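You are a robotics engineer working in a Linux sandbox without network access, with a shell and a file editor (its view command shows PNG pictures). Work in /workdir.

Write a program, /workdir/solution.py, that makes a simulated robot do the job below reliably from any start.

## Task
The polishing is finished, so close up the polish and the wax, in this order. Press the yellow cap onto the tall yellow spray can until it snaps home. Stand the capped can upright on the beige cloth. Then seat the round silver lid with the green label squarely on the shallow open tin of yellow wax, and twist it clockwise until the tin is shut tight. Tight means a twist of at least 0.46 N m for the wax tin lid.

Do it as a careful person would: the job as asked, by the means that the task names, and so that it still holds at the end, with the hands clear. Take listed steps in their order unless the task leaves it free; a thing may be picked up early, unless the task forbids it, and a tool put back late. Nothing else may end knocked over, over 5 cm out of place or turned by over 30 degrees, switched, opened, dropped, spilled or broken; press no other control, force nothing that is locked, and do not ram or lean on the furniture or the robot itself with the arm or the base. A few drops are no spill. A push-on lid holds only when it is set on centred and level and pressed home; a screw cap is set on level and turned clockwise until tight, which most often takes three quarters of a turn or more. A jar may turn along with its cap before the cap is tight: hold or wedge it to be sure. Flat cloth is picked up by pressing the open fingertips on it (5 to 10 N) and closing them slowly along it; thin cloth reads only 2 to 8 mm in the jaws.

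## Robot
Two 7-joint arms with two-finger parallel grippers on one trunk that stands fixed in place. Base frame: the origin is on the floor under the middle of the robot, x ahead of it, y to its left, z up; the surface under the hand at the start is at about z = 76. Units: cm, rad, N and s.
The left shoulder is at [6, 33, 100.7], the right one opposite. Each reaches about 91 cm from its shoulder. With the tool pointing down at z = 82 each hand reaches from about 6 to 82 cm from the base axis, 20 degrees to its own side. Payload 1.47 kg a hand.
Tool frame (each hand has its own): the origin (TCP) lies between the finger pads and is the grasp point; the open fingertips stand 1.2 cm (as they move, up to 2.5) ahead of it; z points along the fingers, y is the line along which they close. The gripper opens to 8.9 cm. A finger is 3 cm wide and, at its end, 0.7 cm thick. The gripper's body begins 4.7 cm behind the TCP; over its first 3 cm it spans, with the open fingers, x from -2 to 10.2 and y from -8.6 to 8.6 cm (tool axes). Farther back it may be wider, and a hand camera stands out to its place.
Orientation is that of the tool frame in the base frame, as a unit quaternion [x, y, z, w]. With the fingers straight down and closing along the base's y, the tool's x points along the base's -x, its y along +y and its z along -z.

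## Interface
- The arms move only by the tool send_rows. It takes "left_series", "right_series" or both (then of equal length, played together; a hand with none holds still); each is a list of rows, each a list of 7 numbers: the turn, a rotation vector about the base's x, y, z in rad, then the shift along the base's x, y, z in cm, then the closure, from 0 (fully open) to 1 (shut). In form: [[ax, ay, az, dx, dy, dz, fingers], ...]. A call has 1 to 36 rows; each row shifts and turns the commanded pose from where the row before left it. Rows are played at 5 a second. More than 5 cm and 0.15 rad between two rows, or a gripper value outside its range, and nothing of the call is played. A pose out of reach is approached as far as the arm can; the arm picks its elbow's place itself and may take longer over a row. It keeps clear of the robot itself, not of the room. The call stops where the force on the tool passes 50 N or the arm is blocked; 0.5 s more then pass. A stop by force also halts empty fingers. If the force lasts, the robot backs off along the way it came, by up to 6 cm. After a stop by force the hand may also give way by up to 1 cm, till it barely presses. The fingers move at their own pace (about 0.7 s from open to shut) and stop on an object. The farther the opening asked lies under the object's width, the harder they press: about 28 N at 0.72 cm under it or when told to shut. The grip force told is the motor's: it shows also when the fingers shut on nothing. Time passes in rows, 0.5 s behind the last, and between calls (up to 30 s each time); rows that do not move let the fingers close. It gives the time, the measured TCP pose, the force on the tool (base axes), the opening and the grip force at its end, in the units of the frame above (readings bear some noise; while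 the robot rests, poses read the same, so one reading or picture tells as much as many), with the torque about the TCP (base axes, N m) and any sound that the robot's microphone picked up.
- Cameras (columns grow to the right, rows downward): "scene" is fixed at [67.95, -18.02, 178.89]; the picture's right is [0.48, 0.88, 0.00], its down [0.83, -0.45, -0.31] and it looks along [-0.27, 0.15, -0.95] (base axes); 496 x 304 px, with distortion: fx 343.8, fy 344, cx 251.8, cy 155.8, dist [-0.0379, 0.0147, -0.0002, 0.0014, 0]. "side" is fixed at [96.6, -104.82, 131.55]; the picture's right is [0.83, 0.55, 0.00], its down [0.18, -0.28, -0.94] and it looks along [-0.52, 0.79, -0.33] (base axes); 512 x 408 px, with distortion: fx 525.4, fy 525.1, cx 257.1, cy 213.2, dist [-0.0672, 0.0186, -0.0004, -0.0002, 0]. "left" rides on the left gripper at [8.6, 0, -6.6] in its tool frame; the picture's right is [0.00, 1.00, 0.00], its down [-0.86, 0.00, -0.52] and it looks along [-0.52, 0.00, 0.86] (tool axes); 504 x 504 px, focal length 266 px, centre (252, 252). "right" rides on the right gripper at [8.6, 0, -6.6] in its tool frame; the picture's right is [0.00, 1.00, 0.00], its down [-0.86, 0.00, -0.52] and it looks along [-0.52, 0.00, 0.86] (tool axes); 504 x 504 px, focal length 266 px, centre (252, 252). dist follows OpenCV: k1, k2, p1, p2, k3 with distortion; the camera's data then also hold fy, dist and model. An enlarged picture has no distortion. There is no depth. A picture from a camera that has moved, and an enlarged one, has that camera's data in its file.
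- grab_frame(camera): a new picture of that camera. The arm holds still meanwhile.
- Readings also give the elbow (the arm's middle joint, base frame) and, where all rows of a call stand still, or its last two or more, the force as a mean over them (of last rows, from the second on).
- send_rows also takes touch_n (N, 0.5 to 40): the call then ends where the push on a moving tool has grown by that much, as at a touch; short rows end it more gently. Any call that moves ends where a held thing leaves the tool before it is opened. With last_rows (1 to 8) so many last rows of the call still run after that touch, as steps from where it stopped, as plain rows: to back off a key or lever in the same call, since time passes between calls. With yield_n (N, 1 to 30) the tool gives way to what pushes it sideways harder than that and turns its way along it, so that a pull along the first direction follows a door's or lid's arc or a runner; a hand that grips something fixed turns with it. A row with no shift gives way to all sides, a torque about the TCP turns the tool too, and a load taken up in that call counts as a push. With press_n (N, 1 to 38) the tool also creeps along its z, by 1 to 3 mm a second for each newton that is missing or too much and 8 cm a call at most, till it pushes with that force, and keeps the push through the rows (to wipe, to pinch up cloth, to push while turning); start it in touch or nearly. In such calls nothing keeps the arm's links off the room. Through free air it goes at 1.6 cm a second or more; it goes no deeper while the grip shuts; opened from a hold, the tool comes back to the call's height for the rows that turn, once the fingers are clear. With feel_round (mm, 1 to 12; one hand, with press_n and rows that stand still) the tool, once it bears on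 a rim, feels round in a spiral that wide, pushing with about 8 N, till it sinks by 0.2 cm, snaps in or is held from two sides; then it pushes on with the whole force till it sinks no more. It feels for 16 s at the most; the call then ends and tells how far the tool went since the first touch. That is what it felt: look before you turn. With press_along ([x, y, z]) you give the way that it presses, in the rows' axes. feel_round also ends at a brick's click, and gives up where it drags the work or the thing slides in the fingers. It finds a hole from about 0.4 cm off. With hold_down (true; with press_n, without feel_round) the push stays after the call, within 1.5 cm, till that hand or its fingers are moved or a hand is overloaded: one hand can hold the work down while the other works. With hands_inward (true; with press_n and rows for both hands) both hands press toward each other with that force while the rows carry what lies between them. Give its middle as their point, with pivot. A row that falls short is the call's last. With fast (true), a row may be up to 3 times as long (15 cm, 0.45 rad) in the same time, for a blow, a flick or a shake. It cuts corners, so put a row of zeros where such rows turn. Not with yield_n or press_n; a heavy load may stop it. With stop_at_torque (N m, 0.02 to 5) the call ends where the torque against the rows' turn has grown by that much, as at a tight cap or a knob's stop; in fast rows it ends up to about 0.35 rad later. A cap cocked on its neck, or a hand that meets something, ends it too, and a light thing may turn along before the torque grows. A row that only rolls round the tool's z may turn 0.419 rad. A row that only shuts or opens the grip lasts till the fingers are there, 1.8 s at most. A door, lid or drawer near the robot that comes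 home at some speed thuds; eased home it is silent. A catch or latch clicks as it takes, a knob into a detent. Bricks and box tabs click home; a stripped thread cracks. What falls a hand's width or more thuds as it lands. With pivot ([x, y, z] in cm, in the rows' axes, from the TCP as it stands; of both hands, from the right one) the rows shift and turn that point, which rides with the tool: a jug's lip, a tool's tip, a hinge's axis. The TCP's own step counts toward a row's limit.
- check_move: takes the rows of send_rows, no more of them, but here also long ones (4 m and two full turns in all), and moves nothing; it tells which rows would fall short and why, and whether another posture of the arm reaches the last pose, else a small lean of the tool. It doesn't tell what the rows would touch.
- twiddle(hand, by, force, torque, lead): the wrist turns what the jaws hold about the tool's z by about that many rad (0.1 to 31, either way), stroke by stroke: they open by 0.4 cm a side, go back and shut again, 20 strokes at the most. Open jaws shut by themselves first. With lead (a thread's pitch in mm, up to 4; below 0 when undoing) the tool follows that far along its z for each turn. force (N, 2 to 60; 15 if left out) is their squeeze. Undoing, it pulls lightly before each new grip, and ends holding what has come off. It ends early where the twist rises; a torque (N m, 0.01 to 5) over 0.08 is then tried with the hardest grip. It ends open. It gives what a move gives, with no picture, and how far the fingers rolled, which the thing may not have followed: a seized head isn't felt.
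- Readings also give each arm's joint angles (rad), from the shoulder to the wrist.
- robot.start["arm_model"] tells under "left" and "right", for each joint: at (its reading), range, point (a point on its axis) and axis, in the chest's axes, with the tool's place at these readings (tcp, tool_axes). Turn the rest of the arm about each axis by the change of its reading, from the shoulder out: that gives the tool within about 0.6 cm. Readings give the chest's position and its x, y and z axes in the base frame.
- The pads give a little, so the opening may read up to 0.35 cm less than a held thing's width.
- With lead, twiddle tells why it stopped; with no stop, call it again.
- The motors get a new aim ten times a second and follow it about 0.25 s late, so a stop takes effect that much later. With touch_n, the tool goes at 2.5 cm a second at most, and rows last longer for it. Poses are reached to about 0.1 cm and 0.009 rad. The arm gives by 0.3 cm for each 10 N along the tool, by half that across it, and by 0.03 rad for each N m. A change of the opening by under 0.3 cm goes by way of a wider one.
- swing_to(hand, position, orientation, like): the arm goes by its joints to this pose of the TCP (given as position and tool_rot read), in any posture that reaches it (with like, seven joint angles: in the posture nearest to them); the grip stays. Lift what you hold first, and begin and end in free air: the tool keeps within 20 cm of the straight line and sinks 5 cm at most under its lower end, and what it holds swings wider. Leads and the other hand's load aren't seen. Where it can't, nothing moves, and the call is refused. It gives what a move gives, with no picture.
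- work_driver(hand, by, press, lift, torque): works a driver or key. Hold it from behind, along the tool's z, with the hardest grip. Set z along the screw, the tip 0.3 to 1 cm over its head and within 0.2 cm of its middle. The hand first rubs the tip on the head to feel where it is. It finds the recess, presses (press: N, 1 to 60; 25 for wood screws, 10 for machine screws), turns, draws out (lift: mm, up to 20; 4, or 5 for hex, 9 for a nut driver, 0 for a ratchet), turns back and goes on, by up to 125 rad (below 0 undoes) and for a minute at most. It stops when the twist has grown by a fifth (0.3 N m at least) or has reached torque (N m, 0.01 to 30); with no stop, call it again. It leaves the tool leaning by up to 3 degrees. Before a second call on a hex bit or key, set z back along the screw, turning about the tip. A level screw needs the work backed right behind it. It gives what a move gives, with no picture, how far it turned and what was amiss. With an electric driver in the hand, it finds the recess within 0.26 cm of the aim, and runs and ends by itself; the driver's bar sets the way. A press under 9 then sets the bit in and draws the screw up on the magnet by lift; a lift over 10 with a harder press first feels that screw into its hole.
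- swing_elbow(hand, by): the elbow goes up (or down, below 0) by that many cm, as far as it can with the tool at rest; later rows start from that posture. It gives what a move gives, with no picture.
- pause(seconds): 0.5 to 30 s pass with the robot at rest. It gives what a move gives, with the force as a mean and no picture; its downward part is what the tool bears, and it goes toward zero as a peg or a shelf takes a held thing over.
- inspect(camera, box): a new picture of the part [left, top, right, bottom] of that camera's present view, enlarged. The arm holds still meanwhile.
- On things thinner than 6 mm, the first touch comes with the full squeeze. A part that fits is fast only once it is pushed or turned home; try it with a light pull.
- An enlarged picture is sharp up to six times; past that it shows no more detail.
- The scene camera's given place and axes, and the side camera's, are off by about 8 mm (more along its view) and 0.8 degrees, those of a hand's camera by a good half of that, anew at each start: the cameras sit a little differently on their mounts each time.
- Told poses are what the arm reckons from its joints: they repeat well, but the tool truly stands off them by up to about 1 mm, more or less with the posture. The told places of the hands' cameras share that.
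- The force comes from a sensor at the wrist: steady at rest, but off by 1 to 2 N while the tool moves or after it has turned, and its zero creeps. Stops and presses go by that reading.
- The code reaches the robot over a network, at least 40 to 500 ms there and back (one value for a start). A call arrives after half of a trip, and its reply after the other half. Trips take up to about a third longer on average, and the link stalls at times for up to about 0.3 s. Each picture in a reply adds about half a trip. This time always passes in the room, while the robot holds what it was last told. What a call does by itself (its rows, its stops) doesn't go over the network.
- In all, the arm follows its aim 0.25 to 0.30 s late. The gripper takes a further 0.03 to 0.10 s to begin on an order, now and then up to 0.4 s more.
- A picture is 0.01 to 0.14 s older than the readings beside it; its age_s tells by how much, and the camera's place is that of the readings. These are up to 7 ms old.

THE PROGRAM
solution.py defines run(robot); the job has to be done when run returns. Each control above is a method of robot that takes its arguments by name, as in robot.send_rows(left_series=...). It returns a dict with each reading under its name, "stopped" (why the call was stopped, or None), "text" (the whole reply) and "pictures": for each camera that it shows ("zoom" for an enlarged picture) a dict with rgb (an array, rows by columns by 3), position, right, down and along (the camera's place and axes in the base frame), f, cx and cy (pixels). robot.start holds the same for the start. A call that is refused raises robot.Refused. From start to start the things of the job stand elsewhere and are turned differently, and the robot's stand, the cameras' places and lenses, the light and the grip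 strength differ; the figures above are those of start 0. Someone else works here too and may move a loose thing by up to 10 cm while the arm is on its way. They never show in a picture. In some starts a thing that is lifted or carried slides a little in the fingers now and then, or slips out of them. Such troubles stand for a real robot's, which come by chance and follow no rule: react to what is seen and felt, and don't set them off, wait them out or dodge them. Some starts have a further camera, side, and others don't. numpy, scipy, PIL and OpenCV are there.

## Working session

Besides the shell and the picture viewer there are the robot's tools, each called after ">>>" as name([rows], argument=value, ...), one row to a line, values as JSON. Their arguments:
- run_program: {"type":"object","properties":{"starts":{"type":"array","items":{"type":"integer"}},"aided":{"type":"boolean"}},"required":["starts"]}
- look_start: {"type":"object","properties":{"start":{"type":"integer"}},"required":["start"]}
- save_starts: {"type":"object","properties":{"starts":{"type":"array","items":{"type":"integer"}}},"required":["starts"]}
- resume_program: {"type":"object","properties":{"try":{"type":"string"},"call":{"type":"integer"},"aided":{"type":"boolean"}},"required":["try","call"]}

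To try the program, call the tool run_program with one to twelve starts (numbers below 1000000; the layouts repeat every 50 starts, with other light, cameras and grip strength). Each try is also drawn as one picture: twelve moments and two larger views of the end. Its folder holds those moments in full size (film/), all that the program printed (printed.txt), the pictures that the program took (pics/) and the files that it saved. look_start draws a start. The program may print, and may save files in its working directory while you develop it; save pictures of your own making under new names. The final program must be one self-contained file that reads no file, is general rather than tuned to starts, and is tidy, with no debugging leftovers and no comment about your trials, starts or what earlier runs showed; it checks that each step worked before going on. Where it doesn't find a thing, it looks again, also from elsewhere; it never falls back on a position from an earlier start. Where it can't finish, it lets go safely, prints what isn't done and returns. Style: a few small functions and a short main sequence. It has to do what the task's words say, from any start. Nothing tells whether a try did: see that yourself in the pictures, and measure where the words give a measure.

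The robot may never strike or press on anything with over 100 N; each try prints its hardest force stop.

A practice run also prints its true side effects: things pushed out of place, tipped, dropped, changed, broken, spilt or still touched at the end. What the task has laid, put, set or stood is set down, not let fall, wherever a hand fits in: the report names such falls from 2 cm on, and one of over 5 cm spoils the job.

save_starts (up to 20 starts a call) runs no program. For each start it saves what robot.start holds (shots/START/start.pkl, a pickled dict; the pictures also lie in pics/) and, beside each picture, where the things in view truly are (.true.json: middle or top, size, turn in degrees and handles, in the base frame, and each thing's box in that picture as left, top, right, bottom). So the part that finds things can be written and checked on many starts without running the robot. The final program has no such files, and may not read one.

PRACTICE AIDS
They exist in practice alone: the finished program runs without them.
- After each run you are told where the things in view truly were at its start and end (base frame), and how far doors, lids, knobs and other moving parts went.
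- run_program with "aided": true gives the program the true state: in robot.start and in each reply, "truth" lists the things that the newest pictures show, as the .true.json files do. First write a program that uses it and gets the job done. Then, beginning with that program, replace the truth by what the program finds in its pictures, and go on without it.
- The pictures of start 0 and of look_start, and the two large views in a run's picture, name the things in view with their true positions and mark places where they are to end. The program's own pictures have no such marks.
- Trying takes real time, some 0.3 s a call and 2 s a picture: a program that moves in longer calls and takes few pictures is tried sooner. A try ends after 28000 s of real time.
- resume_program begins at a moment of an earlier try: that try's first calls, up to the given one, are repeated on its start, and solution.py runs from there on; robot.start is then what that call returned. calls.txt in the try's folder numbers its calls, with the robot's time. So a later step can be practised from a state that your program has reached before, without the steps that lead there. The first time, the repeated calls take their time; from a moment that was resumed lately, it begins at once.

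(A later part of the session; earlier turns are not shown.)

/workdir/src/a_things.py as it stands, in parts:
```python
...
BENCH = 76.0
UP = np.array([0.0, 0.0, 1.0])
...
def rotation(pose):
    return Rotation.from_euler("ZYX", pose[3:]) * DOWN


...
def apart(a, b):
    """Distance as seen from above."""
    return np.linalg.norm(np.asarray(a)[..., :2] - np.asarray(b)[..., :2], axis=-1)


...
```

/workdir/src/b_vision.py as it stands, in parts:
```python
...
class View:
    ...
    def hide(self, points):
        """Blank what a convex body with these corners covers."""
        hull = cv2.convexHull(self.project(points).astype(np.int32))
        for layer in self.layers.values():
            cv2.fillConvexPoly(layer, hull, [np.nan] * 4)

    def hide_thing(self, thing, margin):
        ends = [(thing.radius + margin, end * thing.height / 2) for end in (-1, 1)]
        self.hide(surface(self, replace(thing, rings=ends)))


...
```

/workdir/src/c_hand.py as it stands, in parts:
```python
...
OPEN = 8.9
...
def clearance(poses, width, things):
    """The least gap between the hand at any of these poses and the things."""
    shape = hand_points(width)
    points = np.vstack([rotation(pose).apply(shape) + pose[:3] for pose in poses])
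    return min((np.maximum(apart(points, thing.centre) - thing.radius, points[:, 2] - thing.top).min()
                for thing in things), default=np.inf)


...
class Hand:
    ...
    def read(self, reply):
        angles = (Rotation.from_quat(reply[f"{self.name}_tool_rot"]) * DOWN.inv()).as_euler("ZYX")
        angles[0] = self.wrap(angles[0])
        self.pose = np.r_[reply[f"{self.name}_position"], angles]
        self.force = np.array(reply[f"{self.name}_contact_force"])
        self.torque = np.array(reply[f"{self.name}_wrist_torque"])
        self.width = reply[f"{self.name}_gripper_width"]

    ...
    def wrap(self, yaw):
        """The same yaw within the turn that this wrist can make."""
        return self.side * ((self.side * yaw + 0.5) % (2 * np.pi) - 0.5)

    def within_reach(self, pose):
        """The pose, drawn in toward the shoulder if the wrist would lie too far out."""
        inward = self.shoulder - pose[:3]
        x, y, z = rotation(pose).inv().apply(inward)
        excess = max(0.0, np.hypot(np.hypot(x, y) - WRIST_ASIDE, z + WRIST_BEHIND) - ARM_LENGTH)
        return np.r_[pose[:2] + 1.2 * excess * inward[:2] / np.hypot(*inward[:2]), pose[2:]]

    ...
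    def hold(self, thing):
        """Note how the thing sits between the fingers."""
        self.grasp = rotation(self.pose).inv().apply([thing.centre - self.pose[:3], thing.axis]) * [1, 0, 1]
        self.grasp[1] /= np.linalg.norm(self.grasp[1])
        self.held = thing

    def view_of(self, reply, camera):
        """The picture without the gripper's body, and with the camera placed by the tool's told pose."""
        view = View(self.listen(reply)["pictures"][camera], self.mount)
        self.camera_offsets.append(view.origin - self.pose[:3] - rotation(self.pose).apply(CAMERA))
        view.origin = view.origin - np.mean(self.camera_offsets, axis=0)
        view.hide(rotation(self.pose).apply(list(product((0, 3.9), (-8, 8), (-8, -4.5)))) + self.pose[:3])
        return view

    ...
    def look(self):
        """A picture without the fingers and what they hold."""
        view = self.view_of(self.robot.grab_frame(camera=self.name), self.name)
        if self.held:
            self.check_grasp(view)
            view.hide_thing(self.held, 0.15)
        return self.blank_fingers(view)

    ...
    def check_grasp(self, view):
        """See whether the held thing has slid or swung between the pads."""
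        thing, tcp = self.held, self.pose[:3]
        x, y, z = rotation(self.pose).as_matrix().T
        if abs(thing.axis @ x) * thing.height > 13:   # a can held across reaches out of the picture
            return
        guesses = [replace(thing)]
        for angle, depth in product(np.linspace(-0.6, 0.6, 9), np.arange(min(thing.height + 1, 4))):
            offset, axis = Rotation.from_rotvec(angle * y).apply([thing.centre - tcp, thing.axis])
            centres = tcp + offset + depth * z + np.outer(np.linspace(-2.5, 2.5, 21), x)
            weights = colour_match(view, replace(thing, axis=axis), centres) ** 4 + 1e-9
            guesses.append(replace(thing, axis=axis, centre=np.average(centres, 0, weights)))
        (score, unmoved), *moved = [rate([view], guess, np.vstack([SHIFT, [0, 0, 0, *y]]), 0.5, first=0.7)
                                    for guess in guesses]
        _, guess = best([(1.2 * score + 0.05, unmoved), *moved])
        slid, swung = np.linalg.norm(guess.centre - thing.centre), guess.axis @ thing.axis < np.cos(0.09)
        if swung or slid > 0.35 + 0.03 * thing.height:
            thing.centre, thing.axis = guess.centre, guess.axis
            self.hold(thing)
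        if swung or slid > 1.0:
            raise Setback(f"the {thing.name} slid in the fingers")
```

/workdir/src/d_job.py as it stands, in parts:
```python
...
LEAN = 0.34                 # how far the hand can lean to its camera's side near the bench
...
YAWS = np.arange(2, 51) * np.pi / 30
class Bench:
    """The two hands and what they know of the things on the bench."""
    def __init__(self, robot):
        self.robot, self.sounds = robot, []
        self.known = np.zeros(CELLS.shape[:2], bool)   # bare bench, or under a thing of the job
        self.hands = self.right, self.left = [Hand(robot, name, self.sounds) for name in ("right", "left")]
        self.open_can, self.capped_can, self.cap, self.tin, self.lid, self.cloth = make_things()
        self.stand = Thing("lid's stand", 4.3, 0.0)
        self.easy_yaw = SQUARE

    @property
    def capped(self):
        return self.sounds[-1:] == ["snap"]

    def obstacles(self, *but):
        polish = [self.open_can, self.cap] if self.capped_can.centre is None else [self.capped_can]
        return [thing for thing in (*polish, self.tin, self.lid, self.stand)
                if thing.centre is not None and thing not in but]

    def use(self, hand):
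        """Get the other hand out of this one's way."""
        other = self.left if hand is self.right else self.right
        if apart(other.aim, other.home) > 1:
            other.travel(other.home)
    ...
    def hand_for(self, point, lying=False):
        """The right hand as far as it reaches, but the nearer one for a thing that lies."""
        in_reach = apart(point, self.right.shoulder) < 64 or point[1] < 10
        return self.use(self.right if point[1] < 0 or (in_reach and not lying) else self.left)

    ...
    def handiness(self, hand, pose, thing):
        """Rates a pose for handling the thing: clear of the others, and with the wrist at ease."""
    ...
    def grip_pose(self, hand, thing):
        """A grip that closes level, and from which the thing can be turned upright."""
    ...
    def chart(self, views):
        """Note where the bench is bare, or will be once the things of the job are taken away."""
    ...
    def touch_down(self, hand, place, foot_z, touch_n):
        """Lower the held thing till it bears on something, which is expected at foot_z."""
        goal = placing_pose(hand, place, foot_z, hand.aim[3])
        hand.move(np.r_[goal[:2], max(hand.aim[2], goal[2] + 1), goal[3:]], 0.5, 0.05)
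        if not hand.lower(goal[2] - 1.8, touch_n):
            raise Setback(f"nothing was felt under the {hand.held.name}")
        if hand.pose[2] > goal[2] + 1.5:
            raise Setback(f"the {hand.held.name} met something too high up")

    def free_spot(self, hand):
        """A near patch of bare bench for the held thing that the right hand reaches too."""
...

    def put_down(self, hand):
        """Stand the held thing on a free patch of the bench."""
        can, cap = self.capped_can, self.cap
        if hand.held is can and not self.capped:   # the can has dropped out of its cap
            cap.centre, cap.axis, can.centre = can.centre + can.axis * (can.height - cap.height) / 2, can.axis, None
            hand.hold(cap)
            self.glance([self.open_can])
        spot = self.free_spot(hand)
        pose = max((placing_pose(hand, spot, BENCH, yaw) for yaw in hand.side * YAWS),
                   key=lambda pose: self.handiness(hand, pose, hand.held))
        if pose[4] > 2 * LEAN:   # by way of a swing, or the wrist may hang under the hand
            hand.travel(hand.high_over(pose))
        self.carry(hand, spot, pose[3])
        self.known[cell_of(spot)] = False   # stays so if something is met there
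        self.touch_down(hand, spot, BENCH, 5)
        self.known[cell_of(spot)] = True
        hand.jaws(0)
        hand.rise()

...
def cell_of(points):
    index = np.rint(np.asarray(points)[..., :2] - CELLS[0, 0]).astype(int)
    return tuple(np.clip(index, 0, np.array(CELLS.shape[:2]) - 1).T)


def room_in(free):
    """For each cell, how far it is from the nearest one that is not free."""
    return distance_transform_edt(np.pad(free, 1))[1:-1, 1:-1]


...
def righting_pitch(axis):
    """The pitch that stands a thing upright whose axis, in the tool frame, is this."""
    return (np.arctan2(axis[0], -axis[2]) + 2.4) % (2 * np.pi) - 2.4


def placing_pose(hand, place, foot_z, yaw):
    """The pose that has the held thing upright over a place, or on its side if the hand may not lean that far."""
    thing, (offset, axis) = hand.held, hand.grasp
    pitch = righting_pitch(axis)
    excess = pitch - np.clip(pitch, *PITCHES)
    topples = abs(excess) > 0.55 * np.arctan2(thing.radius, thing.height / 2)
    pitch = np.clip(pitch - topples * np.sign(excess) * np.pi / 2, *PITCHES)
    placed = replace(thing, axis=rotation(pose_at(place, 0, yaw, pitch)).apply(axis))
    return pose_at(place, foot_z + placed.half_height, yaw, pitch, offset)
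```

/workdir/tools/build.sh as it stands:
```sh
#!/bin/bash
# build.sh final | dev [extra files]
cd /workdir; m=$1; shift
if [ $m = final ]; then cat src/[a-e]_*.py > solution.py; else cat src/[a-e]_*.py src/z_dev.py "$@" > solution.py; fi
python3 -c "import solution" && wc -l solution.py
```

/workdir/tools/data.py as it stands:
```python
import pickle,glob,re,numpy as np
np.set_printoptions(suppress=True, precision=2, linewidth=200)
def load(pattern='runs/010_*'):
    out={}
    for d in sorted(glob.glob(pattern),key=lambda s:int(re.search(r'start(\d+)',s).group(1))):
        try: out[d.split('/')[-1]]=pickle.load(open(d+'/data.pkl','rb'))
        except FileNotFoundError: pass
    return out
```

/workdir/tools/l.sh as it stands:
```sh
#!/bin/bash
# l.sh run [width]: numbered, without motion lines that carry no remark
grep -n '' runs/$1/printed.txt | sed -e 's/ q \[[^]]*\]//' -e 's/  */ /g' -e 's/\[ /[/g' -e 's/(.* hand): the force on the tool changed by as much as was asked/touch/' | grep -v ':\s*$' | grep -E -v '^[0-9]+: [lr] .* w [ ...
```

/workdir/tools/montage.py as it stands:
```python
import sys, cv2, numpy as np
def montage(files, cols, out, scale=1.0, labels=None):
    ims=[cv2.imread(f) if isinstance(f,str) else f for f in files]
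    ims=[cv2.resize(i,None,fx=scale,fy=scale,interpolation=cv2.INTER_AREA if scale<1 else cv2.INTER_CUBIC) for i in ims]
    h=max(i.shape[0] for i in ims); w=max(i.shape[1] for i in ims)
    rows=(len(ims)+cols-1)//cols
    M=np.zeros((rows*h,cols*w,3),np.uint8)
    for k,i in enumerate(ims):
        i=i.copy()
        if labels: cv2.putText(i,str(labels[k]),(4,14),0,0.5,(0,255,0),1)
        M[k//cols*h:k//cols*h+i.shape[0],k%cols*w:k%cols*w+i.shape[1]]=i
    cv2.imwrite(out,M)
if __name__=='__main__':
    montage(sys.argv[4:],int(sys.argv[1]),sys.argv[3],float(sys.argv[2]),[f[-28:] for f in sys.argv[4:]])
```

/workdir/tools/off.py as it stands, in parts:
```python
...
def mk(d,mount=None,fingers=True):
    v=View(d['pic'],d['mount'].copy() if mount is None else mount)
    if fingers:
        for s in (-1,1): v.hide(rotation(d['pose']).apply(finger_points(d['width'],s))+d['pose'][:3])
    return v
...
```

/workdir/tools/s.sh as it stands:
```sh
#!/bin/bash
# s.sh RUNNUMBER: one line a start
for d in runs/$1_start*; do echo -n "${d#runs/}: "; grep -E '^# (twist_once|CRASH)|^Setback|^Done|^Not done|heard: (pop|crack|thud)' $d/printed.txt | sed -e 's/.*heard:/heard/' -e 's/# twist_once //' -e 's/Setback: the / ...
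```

```bash
cd /workdir; bash tools/l.sh 036_start73 150 | grep -v move_finger | head -40; cat runs/0{16,19,21,22,23,29,35}_*/printed.txt | grep "^Setback" | sort | uniq -c | sort -rn
```

```text
12:# examine p9 True [0.98, 0.99] wax tin [29.36 -1.37 77.1 ] tilt 0.0 ERR [0.06 0.03 0. ] true tilt 0
19:# examine p14 True [0.58, 0.58] tin lid [40.04 8. 83.51] tilt 0.0 ERR [0.04 0. 0.01] true tilt 0
20:# survey yellow cap [35.79 -19.68 78.6 ] tilt 0.0 ERR [-0.21 0.32 0. ] true tilt 0; none mount [0.36 0.11 -0.87 -0.01 -0. -0.01]
28:# examine p20 False [0.06, 0.03] spray can [33. 16.16 85.75] tilt 0.0 ERR [-1.8 -3.14 6.85] true tilt 90
35:# examine p24 True [0.57, 0.57] spray can [35.05 19.45 78.85] tilt 90.0 [-0.52 -0.86 0. ] ERR [0.25 0.15 -0.05] true tilt 90
41:# spot p25 True [0.57, 0.67] spray can [34.93 19.43 78.85] tilt 90.0 [-0.51 -0.86 0. ] ERR [0.13 0.13 -0.05] true tilt 90
45:# free_spot [43. -7.]
48:# check_grasp p26 0.57 [0.04 -0.02 0.94] spray can [45.35 6.55 97.97] tilt 89.9 [-0.28 -0.96 0. ] ERR [0.05 0.15 0.47] true tilt 87
50:# check_grasp p27 0.57 [0.04 -0.02 0.94] spray can [43.01 -6.91 89.2 ] tilt 89.9 [-0. -1. 0.] ERR [0.01 0.19 1.1 ] true tilt 83
52: l 233.9 [43.03 -6.92 80.84 1.58 0.33 0. ] f [-0.3 0. -3.1] t [-0.05 -0.03 0.01] w 5.61 27.2 touch_n=5 stopped in row 30 touch
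53:Setback: the spray can met something too high up
54:# free_spot [47. -2.]
57:# check_grasp p28 0.57 [0.04 -0.02 0.94] spray can [47. -1.93 89.18] tilt 89.4 [0.1 -0.99 0.01] ERR [0. 0.17 1.28] true tilt 78
59: l 245.0 [47.05 -1.97 81.94 1.67 0.34 -0. ] f [0.1 0. -2.5] t [-0.01 0.01 0. ] w 5.61 26.9 touch_n=5 stopped in row 27 touch
60:# free_spot [49. -8.]
63:# check_grasp p29 0.57 [0.04 -0.02 0.94] spray can [48.89 -8. 89.11] tilt 89.7 [-0.21 -0.98 0. ] ERR [-0.01 0.2 1.21] true tilt 79
65: l 256.6 [48.94 -7.97 81.66 1.37 0.33 0. ] f [-0.6 -0.4 -2.7] t [0.04 -0.08 0.01] w 5.61 27.6 touch_n=5 stopped in row 28 touch
66:# free_spot [43. -13.]
69:# check_grasp p30 0.57 [0.04 -0.02 0.94] spray can [43.02 -13.01 89.21] tilt 89.5 [-0.01 -1. 0.01] ERR [0.02 0.19 1.21] true tilt 80
71: l 267.7 [42.98 -13.06 82.28 1.56 0.34 -0. ] f [-0.6 0.1 -2.7] t [-0.04 -0.08 0.04] w 5.61 27.8 touch_n=5 stopped in row 26 touch
72:# free_spot [38. -10.]
75:# check_grasp p31 0.57 [0.04 -0.02 0.94] spray can [37.93 -9.97 89.16] tilt 89.7 [-0. -1. 0.01] ERR [0.03 0.23 1.26] true tilt 77
77: l 278.1 [38.01 -10.03 82.51 1.56 0.34 -0. ] f [-0.1 -0.2 -2.7] t [-0.02 -0.03 0. ] w 5.61 27.3 touch_n=5 stopped in row 25 touch
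79: l 280.2 [38.01 -10.05 82.47 1.56 0.34 -0.01] f [-0.2 -0.1 -2.7] t [-0.02 -0.03 0.03] w 5.61 27.4 touch_n=5 stopped in row 3 touch
90:# examine p36 True [0.41, 0.43] spray can [38.76 -10.82 78.85] tilt 90.0 [0.07 -1. 0. ] ERR [-0.04 0.28 -0.05] true tilt 90
96:# spot p37 True [0.41, 0.7] spray can [38.77 -10.89 78.85] tilt 90.0 [0.07 -1. 0. ] ERR [-0.03 0.21 -0.05] true tilt 90
100:# free_spot [39. -33.]
101: r 329.5 [38.76 -10.9 92.37 1.63 -0.17 0.01] f [-0.3 -0.1 0.1] t [0.01 -0.04 -0.02] w 0.0 22.9 heard: thud stopped in row 10 (right hand): the hel
102:Setback: the spray can slipped out of the fingers
113:# examine p42 True [0.57, 0.63] spray can [38.45 -11.24 78.85] tilt 90.0 [0.09 -1. 0. ] ERR [-0.05 0.26 -0.05] true tilt 90
119:# spot p43 True [0.57, 0.76] spray can [38.46 -11.33 78.85] tilt 90.0 [0.09 -1. 0. ] ERR [-0.04 0.17 -0.05] true tilt 90
123:# free_spot [39. -33.]
126:# check_grasp p44 0.57 [-0.04 -0.1 0.98] spray can [43.62 -21.71 93.22] tilt 90.0 [1. -0.01 0. ] ERR [-0.08 -0.01 0.02] true tilt 90
129:# check_grasp p45 0.57 [-0.04 -0.1 0.98] spray can [38.96 -32.99 89.19] tilt 89.9 [0. 1. 0.] ERR [0.06 -0.09 -0.01] true tilt 90
131: r 398.5 [38.94 -33.03 78.73 -1.58 -0.17 0. ] f [0.1 -0.4 -2.8] t [0.1 0.01 0. ] w 5.61 28.1 touch_n=5 stopped in row 36 touch
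139:# examine p50 True [0.59, 0.65] spray can [38.98 -33.11 78.85] tilt 90.0 [0.01 1. 0. ] ERR [0.08 -0.21 0.05] true tilt 90
145:# spot p51 True [0.59, 0.73] spray can [38.98 -33.04 78.85] tilt 90.0 [0. 1. 0.] ERR [0.08 -0.14 0.05] true tilt 90
149:# free_spot [39. -33.]
152:# check_grasp p52 0.59 [-0.01 -0.1 0.99] spray can [39.03 -33. 89.06] tilt 90.4 [-0. 1. -0.01] ERR [0.03 -0.1 0.06] true tilt 90
154: r 454.3 [39.02 -33.02 78.78 -1.57 -0.18 -0. ] f [0.8 -0.3 -1.9] t [0.07 0.1 -0.02] w 5.61 27.9 touch_n=5 stopped in row 36 touch
     14 Setback: the spray can is not where it was
      8 Setback: the right arm fell short
      8 Setback: the capped can slid in the fingers
      7 Setback: the tin lid is nowhere to be seen
      6 Setback: the tin lid slid in the fingers
      5 Setback: the fingers met something on the way round the tin lid
      4 Setback: the spray can slipped out of the fingers
      3 Setback: the lid does not sit squarely on the tin
      3 Setback: the cap came off the can
      2 Setback: the yellow cap slipped out of the fingers
      2 Setback: the yellow cap slid in the fingers
      2 Setback: the spray can slid in the fingers
      2 Setback: the lid does not get tight
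      2 Setback: the hands were held up at the lid
      2 Setback: the capped can slipped out of the fingers
      2 Setback the spray can is nowhere to be seen
      1 Setback: the yellow cap met something too high up
      1 Setback: the tin lid met something too high up
      1 Setback: the fingers missed the tin lid
      1 Setback the capped can is nowhere to be seen
      1 Setback pop on purpose
      1 Setback dropped on purpose
```

```bash
cd /workdir && python3 - <<'E'
import sys; sys.path.insert(0,'tools'); from sub import *
sub(D,'0.55 * np.arctan2','0.7 * np.arctan2')
sub(C,'''    def view_of(self, reply, camera):''','''    @property
    def holds_across(self):
        """Whether a long thing is held so that it reaches out of the camera's picture."""
        return abs(self.grasp[1, 0]) * self.held.height > 13

    def view_of(self, reply, camera):''')
sub(C,'''        if abs(thing.axis @ x) * thing.height > 13:   # a can held across reaches out of the picture
            return
''','')
sub(C,'''        if self.held:
            self.check_grasp(view)
            view.hide_thing(self.held, 0.15)
''','''        if self.held and not self.holds_across:
            self.check_grasp(view)
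            view.hide_thing(self.held, 0.15)
''')
sub(D,'if hand.pose[2] > goal[2] + 1.5:','if hand.pose[2] > goal[2] + (4 if hand.holds_across else 1.5):')
sub(D,'''        spot = self.free_spot(hand)
        pose = max((placing_pose(hand, spot, BENCH, yaw) for yaw in hand.side * YAWS),
                   key=lambda pose: self.handiness(hand, pose, hand.held))
''','''        spot = self.free_spot(hand)
        pose = self.release_pose(hand, spot)
''')
sub(D,'''    def put_down(self, hand):''','''    def release_pose(self, hand, spot):
        """A handy pose to let go in; a thing laid on its side is turned to suit the next grip as well."""
        def merit(pose):
            laid = abs(righting_pitch(hand.grasp[1]) - pose[4]) > 0.8
            return np.mean([self.handiness(hand, np.r_[pose[:4], pitch, 0], hand.held)
                            for pitch in [pose[4]] + laid * [-LEAN]])

        return max((placing_pose(hand, spot, BENCH, yaw) for yaw in hand.side * YAWS), key=merit)

    def put_down(self, hand):''')
sub(D,'''            laid = abs(righting_pitch(hand.grasp[1]) - pose[4]) > 0.8
            return np.mean([self.handiness(hand, np.r_[pose[:4], pitch, 0], hand.held)
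                            for pitch in [pose[4]] + laid * [-LEAN]])
''','''            laid = abs(righting_pitch(hand.grasp[1]) - pose[4]) > 0.8
            next_grip = np.r_[pose[:4], -LEAN, 0] if laid else pose
            return self.handiness(hand, pose, hand.held) + self.handiness(hand, next_grip, hand.held)
''')
E
cat > tools/plan.py <<'E'
exec(open('tools/off.py').read())
np.set_printoptions(suppress=True,precision=2,linewidth=200)
from collections import Counter
from multiprocessing import Pool
Bench.use=lambda s,h:h
def one(r):
    rng=np.random.default_rng(int(r[-2:])); out=[]
    D=pickle.load(open(f'{r}/data.pkl','rb')); b=Bench(Fake); T=D[14]['truth']
    if any(n not in T for n in ('wax tin','wax tin lid','lid','furniture polish can')): return out
    home={t:np.array(T[n]['centre']) for t,n in ((b.tin,'wax tin'),(b.lid,'wax tin lid'),(b.cap,'lid'),(b.open_can,'furniture polish can'))}
    for t in home: t.centre=home[t]
    b.stand.height=7; b.stand.centre=np.r_[b.lid.centre[:2],79.5]
    vs=[mk(d) for d in D[:5]]
    for v,d in zip(vs,D): v.hide(rotation(d['pose']).apply(list(product((0, 3.9), (-8, 8), (-8, -4.5)))) + d['pose'][:3])
    b.chart(vs)
    for k in range(12):
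        for t in home: t.centre,t.axis=home[t],UP
        b.capped_can.centre=None
        t=[b.open_can,b.capped_can,b.cap,b.cap][k%4]
        while True:
            a=rng.uniform(0,7); t.axis=np.array([np.cos(a),np.sin(a),0]) if k%4<3 else -UP
            t.centre=np.r_[b.lid.centre[:2]+[rng.uniform(-10,10),rng.uniform(-40,35)],BENCH+t.half_height]
            pts=t.centre+np.outer(np.linspace(-.5,.5,9)*max(t.height-5,0),t.axis)
            if (room_in(b.known)[cell_of(pts)]>2.5).all() and all((apart(pts,o.centre)>o.radius+2.8).all() for o in b.obstacles(t)): break
        log=[]; cl=9; short=0
        for n in range(5):
            h=b.hand_for(t.centre,t.lying)
            if h is b.right and t.upright: break
            g=b.grip_pose(h,t); h.pose=g; h.hold(t); s=b.free_spot(h); p=b.release_pose(h,s)
            cl=min(cl,clearance([g,p],OPEN,b.obstacles(t))); short=max(short,*(apart(q,h.within_reach(q)) for q in (g,p)))
            ax=rotation(p).apply(h.grasp[1]); log.append((h.name[0],g[[0,1,3,4]],p[[0,1,3,4]]))
            t.axis=UP if ax[2]>0.7 else -UP if ax[2]<-0.7 else np.r_[ax[:2],0]/np.hypot(*ax[:2]); t.centre=np.r_[s,BENCH+t.half_height]
        out.append((r[-2:],k%4,n,cl,short,log))
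    return out
R=sum(Pool(4).map(one,sorted(glob.glob('runs/035_*')+glob.glob('runs/029_*'))),[])
print(sorted(Counter((k,n) for _,k,n,*_ in R).items()))
for r,k,n,cl,short,log in R:
    if n>=4 or cl<0.3 or short>0.3 or (k<3 and n>2): print(r,k,n,round(cl,1),round(short,1),*[f'{a}{g}{p}' for a,g,p in log[:3]])
E
time python3 tools/plan.py
```

```text
[((0, 1), 69), ((0, 2), 3), ((1, 1), 63), ((1, 2), 8), ((1, 3), 1), ((2, 1), 70), ((2, 2), 2), ((3, 2), 69), ((3, 3), 1), ((3, 4), 2)]
54 1 1 -2.6 0 l[48.83 20.29  3.36 -0.34][47.   -2.    1.57  1.23]
54 2 1 0.0 0 r[ 41.11 -19.04  -1.96  -0.34][ 45.   -10.    -4.5    1.23]
57 1 1 -2.5 0 l[43.75  4.19  5.5  -0.34][41.    1.    1.57  1.23]
57 0 1 -2.0 0 r[ 52.42 -20.41  -1.99  -0.34][ 49.   -34.    -1.57   1.23]
63 0 1 -1.5 0 r[45.76 -0.97 -0.57 -0.34][57.   -3.   -1.57  1.23]
63 2 1 -0.6 0 l[42.85  6.73  2.96 -0.17][41.    1.    3.14  1.23]
63 1 3 -1.5 0 l[58.5   7.53  1.37  0.68][57.   -3.    2.2   0.68] r[57.   -3.   -0.94  0.17][57.   -3.   -3.46  0.17] r[57.   -3.   -3.46 -0.34][57.   -3.   -1.57  1.23]
63 2 2 -1.5 0 l[41.59 24.89  2.65  0.68][40.    6.    0.63  0.68] l[40.    6.    0.63 -0.34][40.    6.    3.98  1.23]
64 2 1 -2.5 0 l[49.84 29.42  0.65 -0.34][39.   20.    0.52  1.23]
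65 0 1 0.1 0 l[48.83 12.59  4.74 -0.34][35.   22.    1.57  1.23]
66 0 1 -2.7 0 l[33.57  6.61  4.15 -0.34][35.   18.    1.57  1.23]
66 1 1 -0.1 0 r[48.45 -0.64 -4.47 -0.34][42.   18.   -1.57  1.23]
67 3 2 -1.5 0 l[38.02 26.47  4.61 -0.34][35.   22.    0.21  1.23] l[35.   22.    0.21 -0.34][35.   22.    1.57  1.23]
67 3 2 -1.5 0 l[38.55 37.71  1.78 -0.34][35.   22.    0.21  1.23] l[35.   22.    0.21 -0.34][35.   22.    1.57  1.23]
67 0 1 -1.0 0 l[48.75 15.98  5.37 -0.34][39.   20.    1.57  1.23]
67 1 2 -1.3 0 l[42.   16.19  0.51  0.68][39.   20.    1.36  0.68] l[39.   20.    4.5  -0.34][39.   20.    1.57  1.23]
67 3 2 0.2 0 l[50.47 15.13  3.25 -0.34][51.   -4.    3.46  1.23] r[51.   -4.   -2.83 -0.34][51.   -4.   -0.63  1.23]
68 2 1 0.3 0 l[57.56  5.23 -0.39  0.  ][44.   16.    1.15  1.23]
70 1 1 0.0 0 r[35.31 -6.16 -1.51 -0.34][ 40.   -24.    -1.57   1.23]
71 2 1 -2.4 0 l[39.03 12.42  0.52 -0.34][39.   20.    1.36  1.23]
72 2 1 -2.5 0 l[46.35  6.58 -0.13 -0.34][41.    7.    3.14  1.23]
72 3 2 -0.5 0 l[57.71 20.47  3.04 -0.34][57.    3.    3.77  1.23] l[57.    3.    3.77 -0.34][57.    3.    4.08  1.23]
73 0 1 -0.6 0 r[ 36.07 -11.86   0.31  -0.34][42.   -8.   -1.57  1.23]
73 0 2 -0.5 0 r[33.44 -7.09 -2.52  0.  ][42.   -8.   -1.99  0.  ] r[42.   -8.   -1.99 -0.34][42.   -8.   -1.57  1.23]
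73 2 1 -0.5 0 l[42.06  1.07  2.54 -0.34][44.   -6.    4.08  1.23]
74 0 1 -0.8 0 l[45.41 23.73  3.12 -0.34][37.   21.    1.57  1.23]
74 2 1 0.0 0 l[45.29 45.15  2.3  -0.34][37.   21.    3.14  1.23]
74 0 1 -0.8 0 r[39.06 -7.7  -2.43 -0.34][47.   -6.   -1.57  1.23]
75 3 4 1.9 0 l[43.27 29.73  1.78 -0.34][34.    8.    3.67  1.23] l[34.    8.    0.52  0.  ][34.    8.    0.52  0.  ] l[34.    8.    0.52  0.  ][34.    8.    0.52  0.  ]
75 0 1 -0.9 0 r[ 44.41 -12.82   0.09  -0.34][ 48.   -13.    -1.57   1.23]
75 3 2 -0.1 0.2 r[44.87 16.6  -2.3  -0.34][52.   -2.   -1.57  1.23] r[52.   -2.   -1.57  0.17][52.   -2.   -0.84  1.23]
76 0 1 -0.6 0 r[ 43.79 -22.75  -0.69  -0.34][ 45.   -29.    -1.57   1.23]
76 2 1 -1.7 0 l[43.55  8.02  2.46  0.68][ 45.   -14.     1.57  -0.34]
76 3 2 -0.5 0 l[59.08 13.24  2.72 -0.34][57.    3.    3.77  1.23] l[57.    3.    3.77 -0.34][57.    3.    3.77  1.23]
77 3 4 -0.5 0 r[35.06  2.62 -4.92 -0.34][35.    3.   -1.15  1.23] l[35.    3.    1.99  0.  ][35.    3.    1.15  0.  ] l[35.    3.    1.15  0.  ][35.    3.    1.15  0.  ]
77 2 1 -1.6 0 l[39.15 15.33  3.68 -0.34][40.   19.    1.57  1.23]
77 3 2 -2.6 0 r[38.   16.64 -1.78 -0.34][40.   19.   -1.57  1.23] l[40.   19.    4.71 -0.34][40.   19.    1.57  1.23]
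79 2 1 -0.4 0 l[44.96 40.79  0.4   0.68][39.   20.    1.36 -0.34]
80 1 1 -0.4 0 r[51.86 -4.34 -2.06 -0.34][ 44.   -14.    -1.57   1.23]
80 2 1 -1.5 0 l[40.85 19.8   1.12  0.  ][37.   21.    0.94  1.23]
real	0m19.252s
user	0m35.618s
sys	0m2.034s
```

```bash
cd /workdir && python3 - <<'E'
import sys; sys.path.insert(0,'tools'); from sub import *
sub(D,'''            laid = abs(righting_pitch(hand.grasp[1]) - pose[4]) > 0.8
            next_grip = np.r_[pose[:4], -LEAN, 0] if laid else pose
''','''            tilt = righting_pitch(hand.grasp[1]) - pose[4]
            next_grip = np.r_[pose[:3], hand.wrap(pose[3] + np.pi * (tilt < 0)), -LEAN, 0] if abs(tilt) > 0.8 else pose
''')
E
python3 tools/plan.py | awk 'NR==1 || $3>2'; bash tools/build.sh dev
```

```text
[((0, 1), 69), ((0, 2), 3), ((1, 1), 63), ((1, 2), 9), ((2, 1), 70), ((2, 2), 2), ((3, 2), 69), ((3, 3), 3)]
77 3 3 -0.5 0 r[35.06  2.62 -4.92 -0.34][35.    3.   -1.15  1.23] l[35.    3.    1.99  0.  ][35.    3.    4.19  0.  ] l[35.    3.    1.05 -0.34][35.    3.    3.46  1.23]
1143 solution.py
```

>>> resume_program(try="035_start73", call=61, aided=true)

```text
start 73: the program ran to its end; ended at 693 s after 310 calls; force stops 0; side effects: none; picture: runs/037_start73/film.png
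truly, at the start (base frame, cm): furniture polish can middle [46.0, 39.4, 85.7], turned 152.0 degrees; polishing cloth middle [56.6, -27.0, 76.8], its own corners [[50.5, -14.0, 76.1], [58.4, -29.1, 76.1], [60.8, -39.9, 76.1], [70.4, -25.9, 76.1]], 70% lying open; wax tin middle [29.3, -1.4, 77.1], turned -24.0 degrees; wax tin lid middle [40.0, 8.0, 83.5], turned -90.0 degrees; maple test block middle [40.0, 8.0, 79.5], turned -90.0 degrees; lid middle [36.0, -20.0, 78.6], turned -90.0 degrees; bench brush middle [56.8, 26.9, 78.3], turned -90.0 degrees
truly, at the end (base frame, cm): furniture polish can middle [57.4, -27.9, 85.9], turned 28.0 degrees; polishing cloth middle [56.6, -27.0, 76.5], its own corners [[50.6, -13.9, 76.1], [58.2, -29.1, 76.0], [60.9, -39.9, 76.1], [70.4, -25.8, 76.3]], 70% lying open; wax tin middle [29.6, -1.2, 77.1], turned -30.0 degrees; lid middle [57.3, -27.7, 95.1], turned -91.0 degrees; guitar neck middle [58.9, -50.7, 78.7], turned -90.0 degrees; bench brush middle [56.8, 26.9, 78.3], turned -90.0 degrees
truly, parts that move: first tuning key turns from 0 (shut) to 360 (open) degrees: 0 at the start, 0 to 0 on the way, 0 at the end; second tuning key turns from 0 (shut) to 360 (open) degrees: 0 at the start, 0 to 0 on the way, 0 at the end; third tuning key turns from 0 (shut) to 360 (open) degrees: 0 at the start, 0 to 0 on the way, 0 at the end; fourth tuning key turns from 0 (shut) to 360 (open) degrees: -0 at the start, -0 to -0 on the way, -0 at the end; fifth tuning key turns from 0 (shut) to 360 (open) degrees: 0 at the start, 0 to 0 on the way, 0 at the end
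```

```bash
cd /workdir; bash tools/l.sh 037_start73 150 | grep -v move_finger | head -30; bash tools/s.sh 037
```

```text
12:# examine p9 True [0.96, 0.97] wax tin [29.35 -1.38 77.1 ] tilt 0.0 ERR [0.05 0.02 0. ] true tilt 0
19:# examine p14 True [0.56, 0.58] tin lid [40.04 8.01 83.55] tilt 0.0 ERR [0.04 0.01 0.05] true tilt 0
20:# survey yellow cap [35.79 -19.69 78.6 ] tilt 0.0 ERR [-0.21 0.31 0. ] true tilt 0; none mount [0.53 0.25 -0.85 -0.01 -0.01 -0.01]
28:# examine p20 False [0.05, 0.04] spray can [32.87 16.09 85.75] tilt 0.0 ERR [-1.93 -3.21 6.85] true tilt 90
35:# examine p24 True [0.65, 0.65] spray can [35.07 19.46 78.85] tilt 90.0 [-0.51 -0.86 0. ] ERR [0.27 0.16 -0.05] true tilt 90
41:# spot p25 True [0.65, 0.76] spray can [34.98 19.4 78.85] tilt 90.0 [-0.51 -0.86 0. ] ERR [0.18 0.1 -0.05] true tilt 90
45:# free_spot [44. -6.]
46: l 218.2 [35.11 19.4 89.26 1.04 0.34 -0.01] f [0.4 -0.2 0.8] t [0.04 0.01 -0.02] w 0.0 22.5 stopped in row 10 (left hand): the held thing left the 
47:Setback: the spray can slipped out of the fingers
59:# examine p30 True [0.66, 0.66] spray can [33.81 19.28 78.85] tilt 90.0 [-0.5 -0.87 0. ] ERR [0.21 0.18 -0.05] true tilt 90
65:# spot p31 True [0.66, 0.73] spray can [33.72 19.23 78.85] tilt 90.0 [-0.5 -0.87 0. ] ERR [0.12 0.13 -0.05] true tilt 90
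69:# free_spot [44. -6.]
74: l 286.3 [44. -5.98 78.82 1.57 0.34 -0. ] f [0.1 -0.3 -2.2] t [0.01 0.01 0. ] w 5.61 27.9 touch_n=5 stopped in row 36 touch
83:# examine p38 True [0.68, 0.72] spray can [43.95 -5.91 78.85] tilt 90.0 [-0. -1. 0.] ERR [0.05 0.29 -0.05] true tilt 90
89:# spot p39 True [0.68, 0.62] spray can [43.91 -5.94 78.85] tilt 90.0 [-0. -1. 0.] ERR [0.01 0.26 -0.05] true tilt 90
93:# free_spot [44. -6.]
99: r 348.2 [44.01 -6.04 85.55 -1.55 1.23 0. ] f [0.2 0.3 -2.3] t [-0.12 0.01 0.04] w 5.61 27.2 touch_n=5 stopped in row 15 touch
107:# examine p45 True [0.54, 0.54] spray can [44.03 -5.33 85.75] tilt 0.0 ERR [0.03 -0.03 0.05] true tilt 0
114:# examine p50 True [0.82, 0.87] yellow cap [36.04 -19.98 78.6 ] tilt 0.0 ERR [0.04 0.02 0. ] true tilt 0
120:# spot p51 True [0.82, 0.86] yellow cap [36.09 -20.01 78.6 ] tilt 0.0 ERR [0.09 -0.01 0. ] true tilt 0
126:# check_grasp p52 1.02 [0.02 0.08 0. ] yellow cap [44.04 -5.32 102.36] tilt 0.3 ERR [0.04 -0.02 -0.04] true tilt 0
127:# spot p52 True [1.02, 0.54] spray can [44.04 -5.35 85.75] tilt 0.0 ERR [0.04 -0.05 0.05] true tilt 0
129: r 419.9 [44.09 -5.34 95.13 -1.57 0. 0.01] f [-0.3 0. 0.5] t [0. 0.02 0. ] w 5.68 27.4 touch_n=4 stopped in row 27 touch
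132:# spot p53 True [1.02, 0.55] capped can [44.06 -5.37 86.8 ] tilt 0.0 ERR [0.06 -0.07 1.1 ] true tilt 0
135: r 432.6 [44.1 -6.61 100.2 -1.57 -0.05 0.01] f [0.4 -0.1 1. ] t [0.01 0.04 0. ] w 0.0 22.0 touch_n=3 stopped in row 21 touch
136: r 436.8 [44.39 -6.48 100. -1.57 -0.03 0.02] f [-2.9 -1.7 27.1] t [0.26 0.09 0.05] w 0.0 21.7 press_n=27 heard: snap
144:# examine p58 True [0.6, 0.61] capped can [44.04 -5.29 86.8 ] tilt 0.0 ERR [0.04 0.01 1.1 ] true tilt 0
147:# find_cloth p59 [1.0, 0.27] cloth [58. -28.5 76.3] tilt 0.0 ERR [1.4 -1.5 -0.5] true tilt None
151:# spot p60 True [1.0, 0.66] capped can [44.07 -5.3 86.8 ] tilt 0.0 ERR [0.07 -0. 1.1 ] true tilt 0
157:# check_grasp p61 1.04 [-0.03 6.63 -0. ] capped can [43.55 -18.43 90.18] tilt 0.1 ERR [0.05 -0.03 1.08] true tilt 0
037_start73: !spray can slipped out of the fingers;0.30;0.77;Done.;
```

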